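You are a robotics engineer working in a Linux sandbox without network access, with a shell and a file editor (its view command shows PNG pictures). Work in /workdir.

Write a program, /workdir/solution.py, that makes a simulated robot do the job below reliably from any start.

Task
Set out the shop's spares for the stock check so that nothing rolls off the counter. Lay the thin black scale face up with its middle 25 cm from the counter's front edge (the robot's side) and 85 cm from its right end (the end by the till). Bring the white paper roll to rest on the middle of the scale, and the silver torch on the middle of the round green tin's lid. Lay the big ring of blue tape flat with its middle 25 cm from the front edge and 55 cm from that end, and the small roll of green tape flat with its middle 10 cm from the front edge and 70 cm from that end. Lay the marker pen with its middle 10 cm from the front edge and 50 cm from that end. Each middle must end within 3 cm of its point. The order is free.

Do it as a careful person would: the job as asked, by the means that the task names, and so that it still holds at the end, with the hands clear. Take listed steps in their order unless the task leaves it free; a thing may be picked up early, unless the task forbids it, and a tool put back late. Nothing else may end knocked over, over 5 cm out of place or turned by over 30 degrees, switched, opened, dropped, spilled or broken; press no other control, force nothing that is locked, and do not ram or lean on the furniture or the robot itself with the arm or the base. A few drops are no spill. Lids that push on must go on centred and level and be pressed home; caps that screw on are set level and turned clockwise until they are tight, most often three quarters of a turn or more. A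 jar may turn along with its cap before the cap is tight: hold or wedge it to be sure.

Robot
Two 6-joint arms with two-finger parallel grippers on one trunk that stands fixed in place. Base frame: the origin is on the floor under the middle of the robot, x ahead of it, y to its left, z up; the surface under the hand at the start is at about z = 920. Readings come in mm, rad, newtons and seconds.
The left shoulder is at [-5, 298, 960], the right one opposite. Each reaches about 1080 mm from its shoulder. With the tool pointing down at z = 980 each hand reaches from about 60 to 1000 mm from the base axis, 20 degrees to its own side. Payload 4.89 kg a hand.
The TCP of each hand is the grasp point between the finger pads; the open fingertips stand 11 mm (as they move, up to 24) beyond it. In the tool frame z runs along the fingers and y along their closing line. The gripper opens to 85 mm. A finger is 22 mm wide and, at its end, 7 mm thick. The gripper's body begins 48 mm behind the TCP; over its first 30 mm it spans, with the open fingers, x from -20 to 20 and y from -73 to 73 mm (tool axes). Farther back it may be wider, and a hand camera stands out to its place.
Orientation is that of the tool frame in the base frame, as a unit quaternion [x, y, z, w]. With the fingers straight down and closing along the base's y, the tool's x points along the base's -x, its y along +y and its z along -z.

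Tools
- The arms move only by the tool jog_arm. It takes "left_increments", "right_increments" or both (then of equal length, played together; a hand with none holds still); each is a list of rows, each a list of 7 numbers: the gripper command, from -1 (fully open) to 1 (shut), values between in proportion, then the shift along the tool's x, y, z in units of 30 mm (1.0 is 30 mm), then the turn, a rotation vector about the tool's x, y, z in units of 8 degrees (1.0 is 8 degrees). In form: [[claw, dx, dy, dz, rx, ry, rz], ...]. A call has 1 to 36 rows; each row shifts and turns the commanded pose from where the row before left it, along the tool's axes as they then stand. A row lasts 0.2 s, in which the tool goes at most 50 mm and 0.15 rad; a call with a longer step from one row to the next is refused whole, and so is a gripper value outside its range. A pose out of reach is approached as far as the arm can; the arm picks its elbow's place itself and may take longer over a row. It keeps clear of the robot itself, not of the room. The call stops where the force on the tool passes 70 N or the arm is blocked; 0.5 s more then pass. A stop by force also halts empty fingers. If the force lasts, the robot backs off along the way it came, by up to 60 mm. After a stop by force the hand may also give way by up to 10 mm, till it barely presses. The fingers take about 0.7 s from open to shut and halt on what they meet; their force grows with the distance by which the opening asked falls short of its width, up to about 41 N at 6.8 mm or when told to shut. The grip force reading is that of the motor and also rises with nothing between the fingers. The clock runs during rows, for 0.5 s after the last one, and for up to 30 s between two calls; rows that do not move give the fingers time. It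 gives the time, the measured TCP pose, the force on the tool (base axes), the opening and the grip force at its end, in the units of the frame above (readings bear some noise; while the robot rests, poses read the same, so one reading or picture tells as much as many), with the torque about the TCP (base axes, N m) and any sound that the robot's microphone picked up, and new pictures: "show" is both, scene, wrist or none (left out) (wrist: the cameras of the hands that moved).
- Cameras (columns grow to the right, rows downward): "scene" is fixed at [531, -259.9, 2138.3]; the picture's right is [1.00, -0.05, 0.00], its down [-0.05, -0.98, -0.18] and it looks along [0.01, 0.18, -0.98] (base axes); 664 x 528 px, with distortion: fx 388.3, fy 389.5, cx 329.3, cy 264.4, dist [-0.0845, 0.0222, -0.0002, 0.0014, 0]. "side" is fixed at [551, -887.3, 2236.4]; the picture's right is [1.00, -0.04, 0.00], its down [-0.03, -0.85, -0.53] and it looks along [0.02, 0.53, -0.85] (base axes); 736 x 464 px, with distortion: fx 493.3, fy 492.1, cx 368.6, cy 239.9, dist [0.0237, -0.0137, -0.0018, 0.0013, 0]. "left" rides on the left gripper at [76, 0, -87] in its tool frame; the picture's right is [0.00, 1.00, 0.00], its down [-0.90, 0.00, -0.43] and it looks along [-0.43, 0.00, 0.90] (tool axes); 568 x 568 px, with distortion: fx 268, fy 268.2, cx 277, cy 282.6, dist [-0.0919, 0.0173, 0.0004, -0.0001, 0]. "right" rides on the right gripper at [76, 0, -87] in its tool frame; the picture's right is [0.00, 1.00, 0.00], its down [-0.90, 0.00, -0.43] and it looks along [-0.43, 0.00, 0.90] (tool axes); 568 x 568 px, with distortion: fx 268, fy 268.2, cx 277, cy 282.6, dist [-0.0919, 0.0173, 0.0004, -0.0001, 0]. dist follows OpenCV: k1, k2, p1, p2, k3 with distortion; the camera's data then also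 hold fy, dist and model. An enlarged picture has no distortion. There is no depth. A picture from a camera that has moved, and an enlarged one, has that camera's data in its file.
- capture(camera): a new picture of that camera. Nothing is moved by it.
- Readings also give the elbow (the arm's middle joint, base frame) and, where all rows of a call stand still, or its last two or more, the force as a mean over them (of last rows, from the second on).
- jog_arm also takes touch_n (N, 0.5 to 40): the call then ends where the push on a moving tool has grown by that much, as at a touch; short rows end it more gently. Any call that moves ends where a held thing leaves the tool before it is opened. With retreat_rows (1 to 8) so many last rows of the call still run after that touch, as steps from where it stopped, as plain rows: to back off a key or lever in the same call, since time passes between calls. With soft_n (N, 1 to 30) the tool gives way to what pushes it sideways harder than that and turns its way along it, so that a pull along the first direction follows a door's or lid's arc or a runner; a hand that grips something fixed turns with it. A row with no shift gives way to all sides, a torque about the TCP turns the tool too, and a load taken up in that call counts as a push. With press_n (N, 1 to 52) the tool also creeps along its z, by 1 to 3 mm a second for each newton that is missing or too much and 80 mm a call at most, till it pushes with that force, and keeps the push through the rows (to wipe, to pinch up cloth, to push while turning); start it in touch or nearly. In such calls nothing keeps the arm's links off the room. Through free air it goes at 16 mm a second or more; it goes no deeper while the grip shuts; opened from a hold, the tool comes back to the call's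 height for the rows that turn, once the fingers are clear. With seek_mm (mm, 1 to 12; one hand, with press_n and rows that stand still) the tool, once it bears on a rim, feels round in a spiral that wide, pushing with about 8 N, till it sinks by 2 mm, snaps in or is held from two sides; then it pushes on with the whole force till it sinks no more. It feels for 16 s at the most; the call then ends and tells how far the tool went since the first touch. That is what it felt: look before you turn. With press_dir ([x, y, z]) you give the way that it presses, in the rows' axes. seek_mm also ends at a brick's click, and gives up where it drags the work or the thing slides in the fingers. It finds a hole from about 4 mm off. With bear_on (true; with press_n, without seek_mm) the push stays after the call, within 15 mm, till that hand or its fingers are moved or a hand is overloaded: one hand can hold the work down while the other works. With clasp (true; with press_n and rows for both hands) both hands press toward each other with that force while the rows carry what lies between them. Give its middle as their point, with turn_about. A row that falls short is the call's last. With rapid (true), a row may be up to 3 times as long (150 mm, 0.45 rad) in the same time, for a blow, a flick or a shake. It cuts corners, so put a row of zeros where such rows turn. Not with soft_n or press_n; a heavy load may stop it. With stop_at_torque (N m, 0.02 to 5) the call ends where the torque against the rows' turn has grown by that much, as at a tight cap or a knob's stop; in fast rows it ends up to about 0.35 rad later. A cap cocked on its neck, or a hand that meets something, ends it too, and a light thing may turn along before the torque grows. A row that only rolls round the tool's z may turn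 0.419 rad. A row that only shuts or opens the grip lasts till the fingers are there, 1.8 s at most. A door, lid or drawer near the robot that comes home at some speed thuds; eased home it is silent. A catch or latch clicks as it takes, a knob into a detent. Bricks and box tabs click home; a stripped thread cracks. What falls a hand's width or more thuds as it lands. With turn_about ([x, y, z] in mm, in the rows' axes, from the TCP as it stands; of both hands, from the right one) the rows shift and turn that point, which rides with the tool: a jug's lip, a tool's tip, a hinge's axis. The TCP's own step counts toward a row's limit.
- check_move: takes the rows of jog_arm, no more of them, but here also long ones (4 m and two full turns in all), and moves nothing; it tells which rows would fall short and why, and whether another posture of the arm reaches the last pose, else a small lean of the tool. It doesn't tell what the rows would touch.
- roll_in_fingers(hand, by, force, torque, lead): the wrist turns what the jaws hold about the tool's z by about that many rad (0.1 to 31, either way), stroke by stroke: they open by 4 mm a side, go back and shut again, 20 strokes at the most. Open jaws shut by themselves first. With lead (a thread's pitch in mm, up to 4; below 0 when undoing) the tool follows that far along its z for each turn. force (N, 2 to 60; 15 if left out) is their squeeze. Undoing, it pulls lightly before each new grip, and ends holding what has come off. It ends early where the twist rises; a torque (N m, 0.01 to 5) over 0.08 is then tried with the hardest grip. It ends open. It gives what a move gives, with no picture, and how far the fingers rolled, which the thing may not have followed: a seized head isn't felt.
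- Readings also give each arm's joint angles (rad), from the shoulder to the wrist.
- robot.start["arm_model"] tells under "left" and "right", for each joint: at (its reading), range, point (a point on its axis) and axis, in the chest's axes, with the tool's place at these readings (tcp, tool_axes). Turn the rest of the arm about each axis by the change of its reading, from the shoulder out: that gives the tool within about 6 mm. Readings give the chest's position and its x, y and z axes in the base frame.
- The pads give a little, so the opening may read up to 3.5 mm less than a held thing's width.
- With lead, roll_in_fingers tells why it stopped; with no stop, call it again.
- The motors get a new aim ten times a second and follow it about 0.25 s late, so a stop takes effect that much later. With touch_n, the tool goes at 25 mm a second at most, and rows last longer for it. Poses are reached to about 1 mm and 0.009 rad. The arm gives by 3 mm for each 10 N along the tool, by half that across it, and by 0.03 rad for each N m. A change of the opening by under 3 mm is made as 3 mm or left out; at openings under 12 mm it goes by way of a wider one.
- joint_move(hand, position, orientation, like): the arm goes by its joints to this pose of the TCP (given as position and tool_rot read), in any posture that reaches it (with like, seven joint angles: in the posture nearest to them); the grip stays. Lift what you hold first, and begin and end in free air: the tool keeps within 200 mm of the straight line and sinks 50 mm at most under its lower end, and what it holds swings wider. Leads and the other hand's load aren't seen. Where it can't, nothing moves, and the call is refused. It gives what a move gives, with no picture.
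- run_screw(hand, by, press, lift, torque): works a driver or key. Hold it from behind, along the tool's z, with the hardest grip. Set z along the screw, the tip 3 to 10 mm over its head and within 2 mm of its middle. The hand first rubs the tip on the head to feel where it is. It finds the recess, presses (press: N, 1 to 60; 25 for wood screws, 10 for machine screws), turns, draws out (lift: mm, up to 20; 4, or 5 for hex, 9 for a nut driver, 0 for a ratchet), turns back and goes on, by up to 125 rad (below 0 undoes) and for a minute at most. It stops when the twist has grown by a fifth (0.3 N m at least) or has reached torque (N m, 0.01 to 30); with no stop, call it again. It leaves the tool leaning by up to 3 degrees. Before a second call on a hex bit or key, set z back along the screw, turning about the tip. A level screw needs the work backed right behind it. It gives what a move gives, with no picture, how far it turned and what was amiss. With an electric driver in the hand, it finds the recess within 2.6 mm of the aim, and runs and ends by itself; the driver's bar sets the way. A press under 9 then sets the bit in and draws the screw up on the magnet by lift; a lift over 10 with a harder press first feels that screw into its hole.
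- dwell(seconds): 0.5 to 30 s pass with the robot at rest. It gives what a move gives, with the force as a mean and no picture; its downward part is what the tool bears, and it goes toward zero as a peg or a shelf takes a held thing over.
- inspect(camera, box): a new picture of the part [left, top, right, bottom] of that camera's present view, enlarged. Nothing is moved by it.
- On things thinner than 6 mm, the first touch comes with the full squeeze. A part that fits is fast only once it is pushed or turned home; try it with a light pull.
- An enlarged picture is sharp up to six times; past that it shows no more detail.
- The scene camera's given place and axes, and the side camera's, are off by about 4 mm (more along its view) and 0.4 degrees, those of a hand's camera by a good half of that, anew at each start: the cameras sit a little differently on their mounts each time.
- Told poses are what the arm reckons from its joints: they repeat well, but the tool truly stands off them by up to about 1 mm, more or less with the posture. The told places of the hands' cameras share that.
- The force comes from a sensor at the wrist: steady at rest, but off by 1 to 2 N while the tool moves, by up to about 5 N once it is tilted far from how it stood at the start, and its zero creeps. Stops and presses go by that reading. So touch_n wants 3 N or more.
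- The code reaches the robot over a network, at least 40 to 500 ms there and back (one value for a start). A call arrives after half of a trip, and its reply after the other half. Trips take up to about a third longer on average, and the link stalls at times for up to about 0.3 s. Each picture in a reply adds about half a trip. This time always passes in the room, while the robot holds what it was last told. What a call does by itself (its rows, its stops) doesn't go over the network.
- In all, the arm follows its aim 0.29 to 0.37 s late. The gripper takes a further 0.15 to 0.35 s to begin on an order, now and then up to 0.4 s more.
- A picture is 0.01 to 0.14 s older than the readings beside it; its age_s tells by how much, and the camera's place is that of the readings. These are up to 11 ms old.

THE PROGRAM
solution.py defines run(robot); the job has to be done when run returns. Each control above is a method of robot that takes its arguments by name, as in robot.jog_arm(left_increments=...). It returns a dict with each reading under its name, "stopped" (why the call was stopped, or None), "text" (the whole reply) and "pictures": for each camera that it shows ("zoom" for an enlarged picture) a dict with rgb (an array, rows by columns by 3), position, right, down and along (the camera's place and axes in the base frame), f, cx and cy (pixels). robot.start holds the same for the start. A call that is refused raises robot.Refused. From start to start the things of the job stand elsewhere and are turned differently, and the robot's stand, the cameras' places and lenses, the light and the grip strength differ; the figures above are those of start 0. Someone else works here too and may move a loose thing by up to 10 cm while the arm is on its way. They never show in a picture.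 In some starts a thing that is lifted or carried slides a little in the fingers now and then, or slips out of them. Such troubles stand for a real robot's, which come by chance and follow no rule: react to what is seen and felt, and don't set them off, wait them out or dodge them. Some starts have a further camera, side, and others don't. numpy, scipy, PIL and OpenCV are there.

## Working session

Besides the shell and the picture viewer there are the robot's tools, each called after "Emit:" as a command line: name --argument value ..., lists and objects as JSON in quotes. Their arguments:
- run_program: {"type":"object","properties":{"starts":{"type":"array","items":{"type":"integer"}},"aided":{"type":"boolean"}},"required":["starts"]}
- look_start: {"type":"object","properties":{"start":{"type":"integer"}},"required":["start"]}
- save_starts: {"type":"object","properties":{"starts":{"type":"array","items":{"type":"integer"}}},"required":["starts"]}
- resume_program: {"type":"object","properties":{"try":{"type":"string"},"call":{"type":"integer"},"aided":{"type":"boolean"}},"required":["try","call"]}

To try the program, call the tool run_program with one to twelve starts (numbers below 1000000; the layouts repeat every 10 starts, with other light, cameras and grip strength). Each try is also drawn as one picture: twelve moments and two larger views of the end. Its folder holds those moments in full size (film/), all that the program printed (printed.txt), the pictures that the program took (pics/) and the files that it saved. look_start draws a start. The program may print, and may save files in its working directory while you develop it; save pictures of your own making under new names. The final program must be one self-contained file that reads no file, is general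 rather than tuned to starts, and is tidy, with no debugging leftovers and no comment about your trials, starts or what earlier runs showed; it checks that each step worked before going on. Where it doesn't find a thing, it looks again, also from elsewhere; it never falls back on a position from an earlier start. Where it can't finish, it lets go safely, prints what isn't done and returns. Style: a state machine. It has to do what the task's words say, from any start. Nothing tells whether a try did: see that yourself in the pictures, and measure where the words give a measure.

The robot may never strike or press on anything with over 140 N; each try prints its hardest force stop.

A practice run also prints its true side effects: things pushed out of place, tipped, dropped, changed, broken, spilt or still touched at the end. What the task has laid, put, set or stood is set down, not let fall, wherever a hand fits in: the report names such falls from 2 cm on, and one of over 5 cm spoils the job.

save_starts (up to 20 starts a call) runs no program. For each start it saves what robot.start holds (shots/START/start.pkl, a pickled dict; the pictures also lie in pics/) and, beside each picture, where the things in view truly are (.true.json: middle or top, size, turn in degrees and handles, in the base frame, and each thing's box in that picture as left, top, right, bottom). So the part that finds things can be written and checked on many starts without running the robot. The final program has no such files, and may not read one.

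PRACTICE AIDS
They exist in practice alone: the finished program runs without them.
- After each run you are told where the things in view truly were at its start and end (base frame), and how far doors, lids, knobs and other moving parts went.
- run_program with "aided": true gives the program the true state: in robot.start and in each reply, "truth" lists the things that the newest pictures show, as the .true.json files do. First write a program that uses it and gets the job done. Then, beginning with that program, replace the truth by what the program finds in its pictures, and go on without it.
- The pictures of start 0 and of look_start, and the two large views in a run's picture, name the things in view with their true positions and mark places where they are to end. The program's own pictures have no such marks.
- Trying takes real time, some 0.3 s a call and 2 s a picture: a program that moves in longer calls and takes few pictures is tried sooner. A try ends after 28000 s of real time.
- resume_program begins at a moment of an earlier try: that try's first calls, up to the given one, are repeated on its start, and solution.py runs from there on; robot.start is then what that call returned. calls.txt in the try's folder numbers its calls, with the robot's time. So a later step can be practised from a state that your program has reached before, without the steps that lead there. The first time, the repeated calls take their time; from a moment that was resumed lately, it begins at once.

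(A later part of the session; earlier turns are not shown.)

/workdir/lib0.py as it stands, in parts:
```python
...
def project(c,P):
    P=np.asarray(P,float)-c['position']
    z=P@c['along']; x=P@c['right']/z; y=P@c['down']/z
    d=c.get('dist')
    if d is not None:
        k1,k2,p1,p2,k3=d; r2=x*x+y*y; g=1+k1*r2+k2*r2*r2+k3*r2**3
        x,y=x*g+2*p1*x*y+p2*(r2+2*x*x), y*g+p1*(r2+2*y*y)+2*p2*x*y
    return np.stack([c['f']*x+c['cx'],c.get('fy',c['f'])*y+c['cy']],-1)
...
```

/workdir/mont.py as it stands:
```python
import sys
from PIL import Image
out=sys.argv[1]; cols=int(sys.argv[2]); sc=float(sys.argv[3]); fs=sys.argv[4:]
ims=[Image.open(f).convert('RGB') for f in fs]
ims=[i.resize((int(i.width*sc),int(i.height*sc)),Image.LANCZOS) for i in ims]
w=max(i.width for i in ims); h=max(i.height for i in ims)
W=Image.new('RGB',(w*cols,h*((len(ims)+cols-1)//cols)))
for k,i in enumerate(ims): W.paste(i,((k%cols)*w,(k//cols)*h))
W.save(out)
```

```bash
cd /workdir; cat > ds.py <<'E'
import pickle,json,glob,numpy as np,os
def start_sets():
    out=[]
    for s in sorted(int(x) for x in os.listdir('shots')):
        d=pickle.load(open(f'shots/{s}/start.pkl','rb')); T={}
        for f in glob.glob(f'shots/{s}/pics/*.true.json'):
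            for t in json.load(open(f))['things']: T[t['name']]=t
        out.append(dict(s=s,tag='start',pictures=d['pictures'],truth=T,state=d))
    return out
def run_sets(pat='runs/004_*/data.pkl'):
    out=[]
    for f in sorted(glob.glob(pat)):
        for d in pickle.load(open(f,'rb')):
            d['s']=int(f.split('start')[1].split('/')[0]); out.append(d)
    return out
E
cat > col.py <<'E'
from ds import *; from lib0 import *
import collections
S=collections.defaultdict(list)
sets=start_sets()+run_sets()
print([ (d['s'],len(d['pictures'])) for d in sets if d['tag']=='start' and len(d['pictures'])!=4])
for d in sets:
    T=d['truth']; c=T['packing counter']['top']; x0,y0=c[0]-410,c[1]-765
    for cn,p in d['pictures'].items():
        im=cv2.GaussianBlur(p['rgb'].astype(np.float32),(0,0),0.7); lg=np.log(im+4)
        F=np.dstack([lg.mean(2),lg[...,0]-lg[...,1],lg[...,2]-lg[...,1]])
        def samp(P):
            P=np.array(P,float); uv=project(p,P); z=(P-p['position'])@p['along']
            h,w=F.shape[:2]
            if cn in('left','right'): h=310
            ok=(uv[:,0]>0)&(uv[:,0]<w-1)&(uv[:,1]>0)&(uv[:,1]<h-1)&(z>0.55*np.linalg.norm(P-p['position'],axis=1))
            uv=np.round(uv[ok]).astype(int); return F[uv[:,1],uv[:,0]],ok
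        g=np.array([[x0+a,y0+b,920] for a in range(20,480,10) for b in range(20,1450,10)])
        v,_=samp(g)
        if len(v)<100: continue
        bg=np.median(v,0); S['counter abs'].append(bg); S['counter mad'].append(np.median(abs(v-bg),0)*1.48)
        def ring(n,r,z,key):
            if n not in T: return
            c=T[n]['centre']; a=np.linspace(0,6.28,24)
            v,ok=samp(np.c_[c[0]+r*np.cos(a),c[1]+r*np.sin(a),a*0+z])
            if ok.all(): S[key].append(np.median(v,0)-bg)
        ring('masking tape',47,945,'blue'); ring('insulating tape',25,939,'green'); ring('tin of butter cookies',85,998,'tingreen'); ring('tin of butter cookies',55,998,'tinwhite')
        ring('kitchen scale',55,938,'scale'); ring('till roll',15,953,'roll'); ring('torch',8,942,'torch'); ring('masking tape',20,920,'shadow')
        if 'marker pen' in T:
            c=T['marker pen']['centre']
            for k,dy in(('mwhite',12),('mcap',-45)):
                v,ok=samp([[c[0],c[1]+dy+e,929] for e in(-8,0,8)])
                if ok.all(): S[k].append(np.median(v,0)-bg)
        v,ok=samp([[x0-a,y0+b,920] for a in (60,70,80) for b in range(300,1300,20)])
        if len(v)>20: S['floor'].append(np.median(v,0)-bg)
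np.set_printoptions(precision=2,suppress=True)
for k,v in S.items():
    v=np.array(v); print(k,len(v)); 
    for j,n in enumerate(['L','R-G','B-G']): print('    ',n,np.percentile(v[:,j],[0,3,10,50,90,97,100]))
E
python3 col.py
```

```text
[]
counter abs 288
     L [4.19 4.29 4.33 4.45 4.6  4.67 4.72]
     R-G [-0.21 -0.18 -0.16 -0.13 -0.09 -0.07  0.01]
     B-G [0.05 0.07 0.09 0.12 0.15 0.16 0.2 ]
counter mad 288
     L [0.04 0.06 0.1  0.18 0.27 0.33 0.63]
     R-G [0.01 0.01 0.01 0.02 0.03 0.04 0.06]
     B-G [0.01 0.01 0.01 0.02 0.03 0.04 0.08]
blue 135
     L [-0.79 -0.28 -0.18 -0.09  0.01  0.1   0.21]
     R-G [-0.34 -0.32 -0.3  -0.19 -0.06 -0.02 -0.  ]
     B-G [0.02 0.12 0.18 0.35 0.43 0.44 0.45]
green 188
     L [-0.74 -0.34 -0.25 -0.1   0.04  0.18  0.38]
     R-G [-0.55 -0.52 -0.49 -0.31 -0.1  -0.05  0.06]
     B-G [-0.7  -0.68 -0.66 -0.48 -0.32 -0.22 -0.06]
tingreen 114
     L [-0.54 -0.42 -0.35 -0.26 -0.07  0.08  0.27]
     R-G [-0.68 -0.65 -0.64 -0.56 -0.35 -0.21 -0.07]
     B-G [-0.76 -0.75 -0.73 -0.65 -0.45 -0.31 -0.11]
tinwhite 131
     L [0.56 0.6  0.68 0.81 0.86 0.92 1.02]
     R-G [-0.08  0.07  0.08  0.1   0.11  0.12  0.12]
     B-G [-0.17 -0.16 -0.15 -0.13 -0.11 -0.1  -0.01]
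scale 156
     L [-0.91 -0.82 -0.77 -0.67 -0.49  0.3   0.61]
     R-G [0.04 0.06 0.07 0.08 0.1  0.1  0.12]
     B-G [-0.13 -0.1  -0.08 -0.07 -0.05 -0.05 -0.02]
roll 151
     L [0.15 0.31 0.55 0.77 1.   1.04 1.08]
     R-G [0.06 0.07 0.08 0.1  0.12 0.13 0.13]
     B-G [-0.15 -0.14 -0.14 -0.12 -0.11 -0.1  -0.09]
torch 158
     L [-0.43 -0.35 -0.19  0.29  0.57  0.75  1.04]
     R-G [-0.02  0.03  0.05  0.08  0.11  0.12  0.12]
     B-G [-0.15 -0.13 -0.13 -0.11 -0.07 -0.06 -0.02]
shadow 144
     L [-1.02 -0.63 -0.57 -0.46 -0.29 -0.14 -0.05]
     R-G [-0.43 -0.19 -0.01  0.02  0.04  0.05  0.1 ]
     B-G [-0.06 -0.05 -0.04 -0.02  0.04  0.35  0.48]
mwhite 166
     L [-1.03 -0.33  0.19  0.73  0.95  1.02  1.06]
     R-G [-0.26  0.02  0.06  0.1   0.12  0.12  0.14]
     B-G [-0.15 -0.13 -0.13 -0.11 -0.07 -0.02  0.06]
mcap 159
     L [-1.55 -1.14 -1.03 -0.44  0.08  0.33  0.87]
     R-G [-0.23  0.    0.03  0.08  0.11  0.12  0.13]
     B-G [-0.11 -0.11 -0.1  -0.08 -0.03 -0.    0.06]
floor 238
     L [-0.48 -0.17  0.08  0.32  0.47  0.51  0.68]
     R-G [0.05 0.08 0.1  0.13 0.14 0.15 0.15]
     B-G [-0.19 -0.18 -0.18 -0.16 -0.13 -0.11 -0.09]
```

```bash
cd /workdir; cat > vis1.py <<'E'
from ds import *; from lib0 import *
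from PIL import Image
sets=run_sets()
pick=[(20,'over','left'),(23,'over','right'),(29,'over','scene'),(25,'kitchen scale','left'),(27,'torch','left'),(28,'till roll','right')]
rows=[]
for s,tag,cn in pick:
    d=[d for d in sets if d['s']==s and d['tag']==tag][0]; p=d['pictures'][cn]
    T=d['truth']; c=T['packing counter']['top']; x0,y0=c[0]-410,c[1]-765
    im=cv2.GaussianBlur(p['rgb'].astype(np.float32),(0,0),0.8); lg=np.log(im+4)
    F=np.dstack([lg.mean(2),lg[...,0]-lg[...,1],lg[...,2]-lg[...,1]])
    P=np.array([[x0+a,y0+b,920] for a in range(20,480,10) for b in range(20,1450,10)]);uv=project(p,P); z=(P-p['position'])@p['along']
    ok=(uv[:,0]>0)&(uv[:,0]<567)&(uv[:,1]>0)&(uv[:,1]<(310 if cn!='scene' else 527))&(z>0.55*np.linalg.norm(P-p['position'],axis=1))
    uv=uv[ok].astype(int); F=F-np.median(F[uv[:,1],uv[:,0]],0)
    w=np.clip((F[...,1]-F[...,2]+0.1)/0.4,0,1)*255; L=np.clip((F[...,0]+1.2)/2.4,0,1)*255
    r=np.hstack([p['rgb'][:,:568],cv2.applyColorMap(w.astype(np.uint8),cv2.COLORMAP_TURBO)[:,:568,::-1],cv2.applyColorMap(L.astype(np.uint8),cv2.COLORMAP_TURBO)[:,:568,::-1]])
    rows.append(r[40:340] if cn!='scene' else r[200:500])
Image.fromarray(np.vstack(rows)).save('my/a.png')
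E
python3 vis1.py
```

```text
(no output)
```

View /workdir/my/a.png

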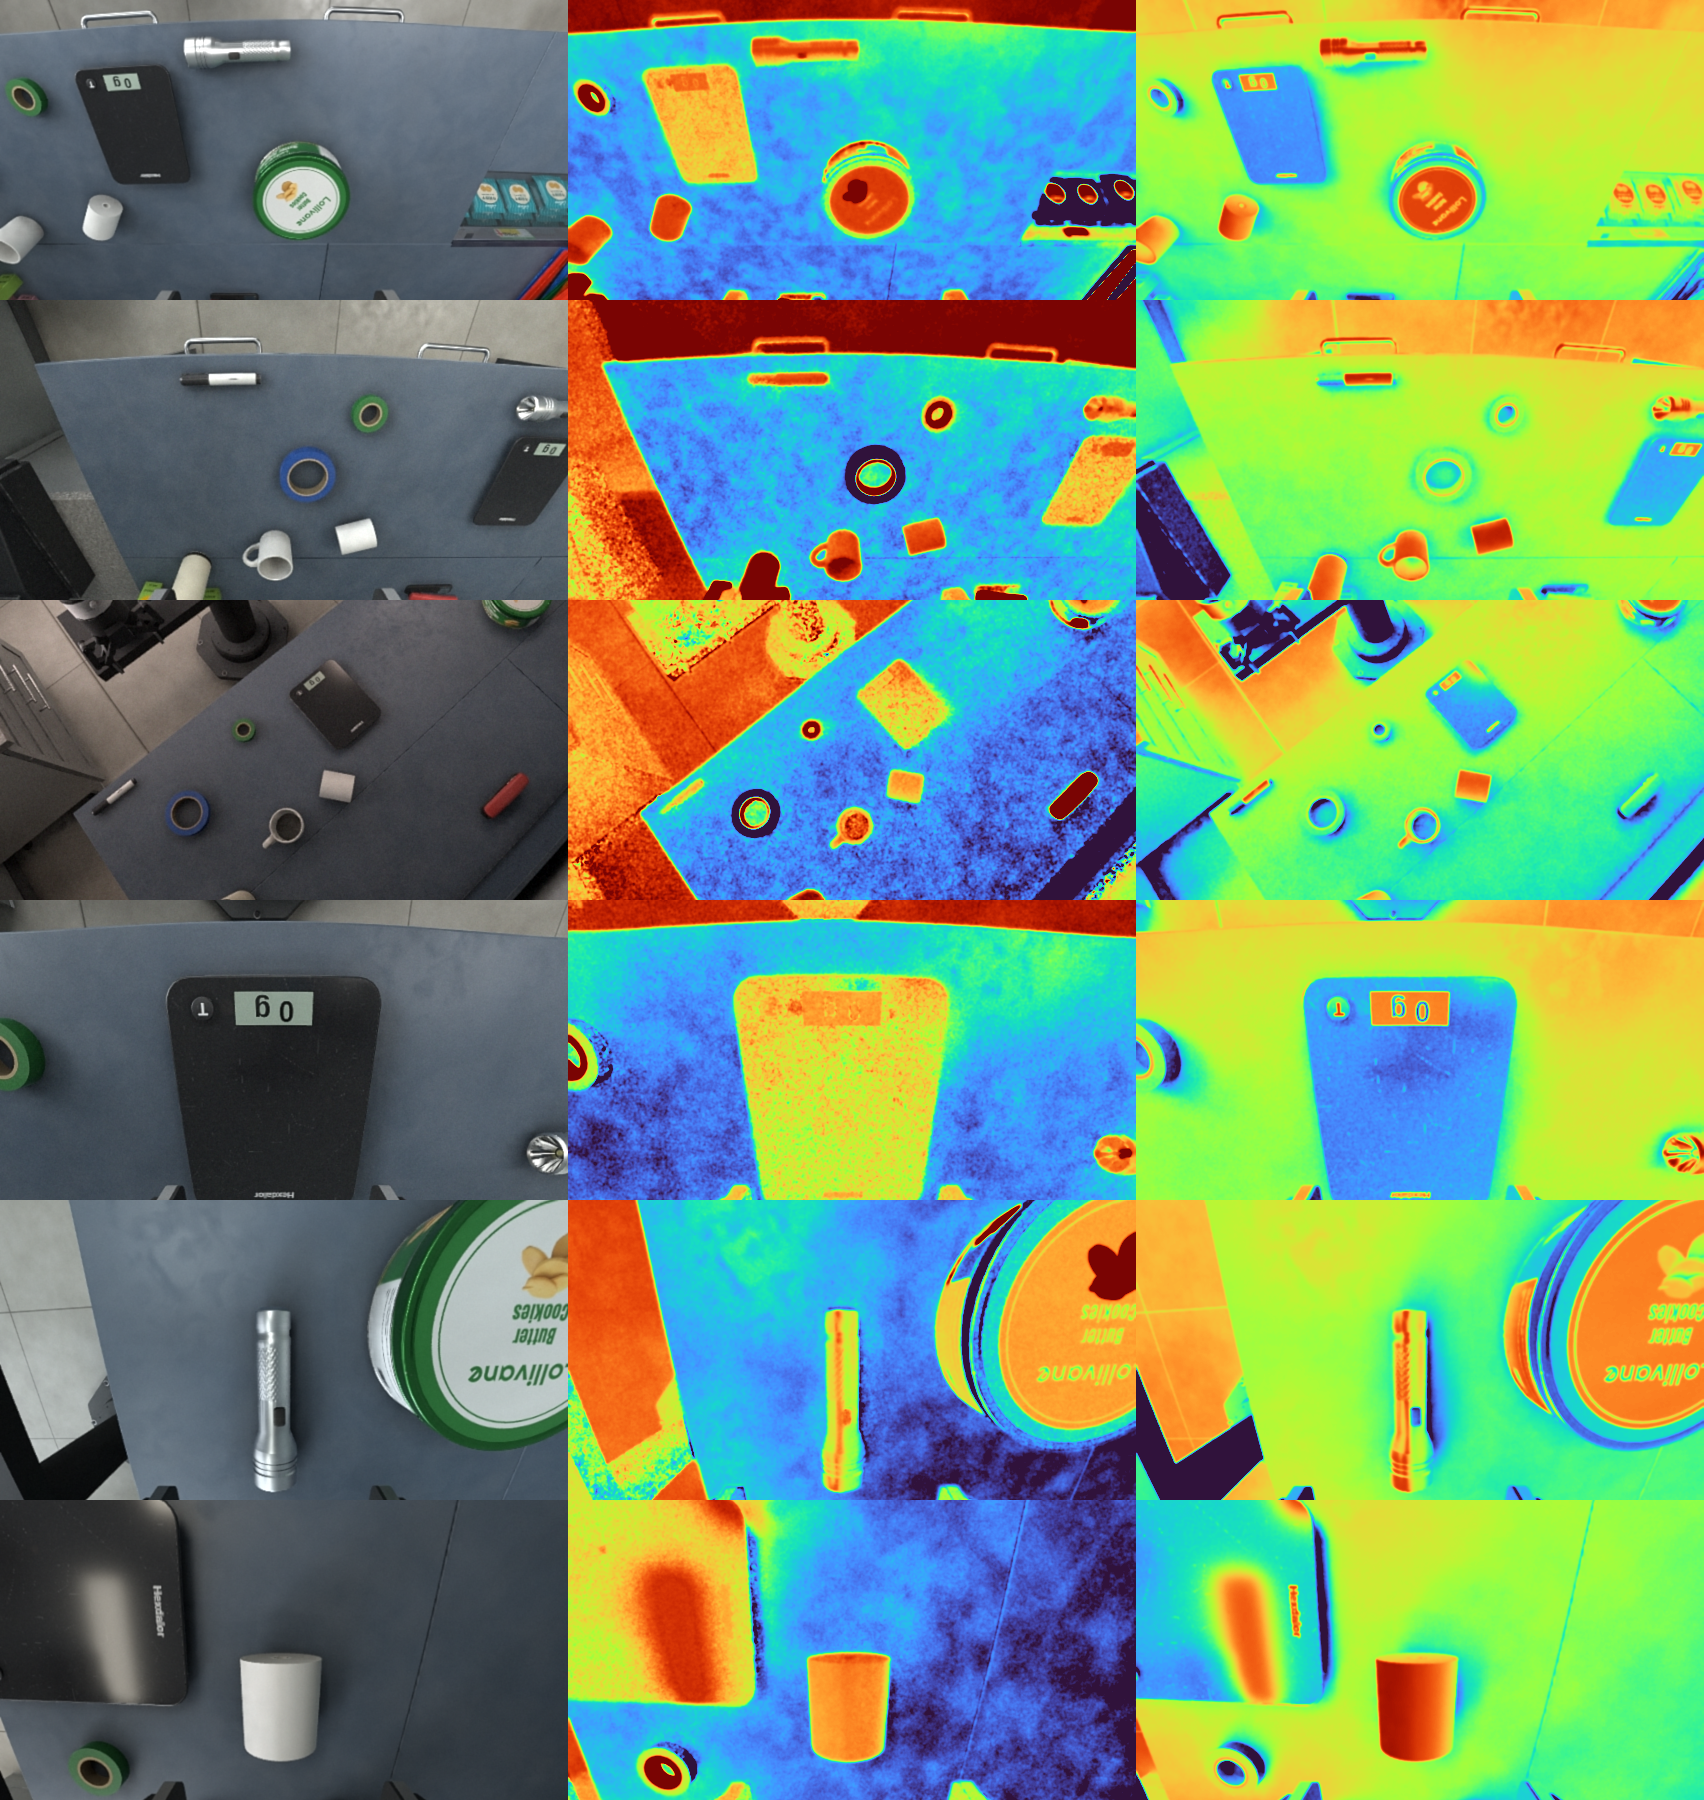

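```bash
cd /workdir; ls runs/003_start0/pics | tr '\n' ' '; python3 mont.py my/a.png 3 1 runs/003_start0/pics/0{05,06,07,08}_left.png 2>/dev/null || python3 mont.py my/a.png 3 1 $(ls runs/003_start0/pics/*_left.png | tail -n 4) $(ls runs/003_start0/pics/*_right.png | tail -n 2)
```

```text
000_left.json 000_left.png 000_right.json 000_right.png 000_scene.json 000_scene.png 000_side.json 000_side.png 007_scene.json 007_scene.png 016_left.json 016_left.png 018_scene.json 018_scene.png 021_left.json 021_left.png 024_left.json 024_left.png 028_left.json 028_left.png 036_left.json 036_left.png 043_scene.json 043_scene.png 045_right.json 045_right.png 048_right.json 048_right.png 049_scene.json 049_scene.png 052_right.json 052_right.png 060_right.json 060_right.png 
```

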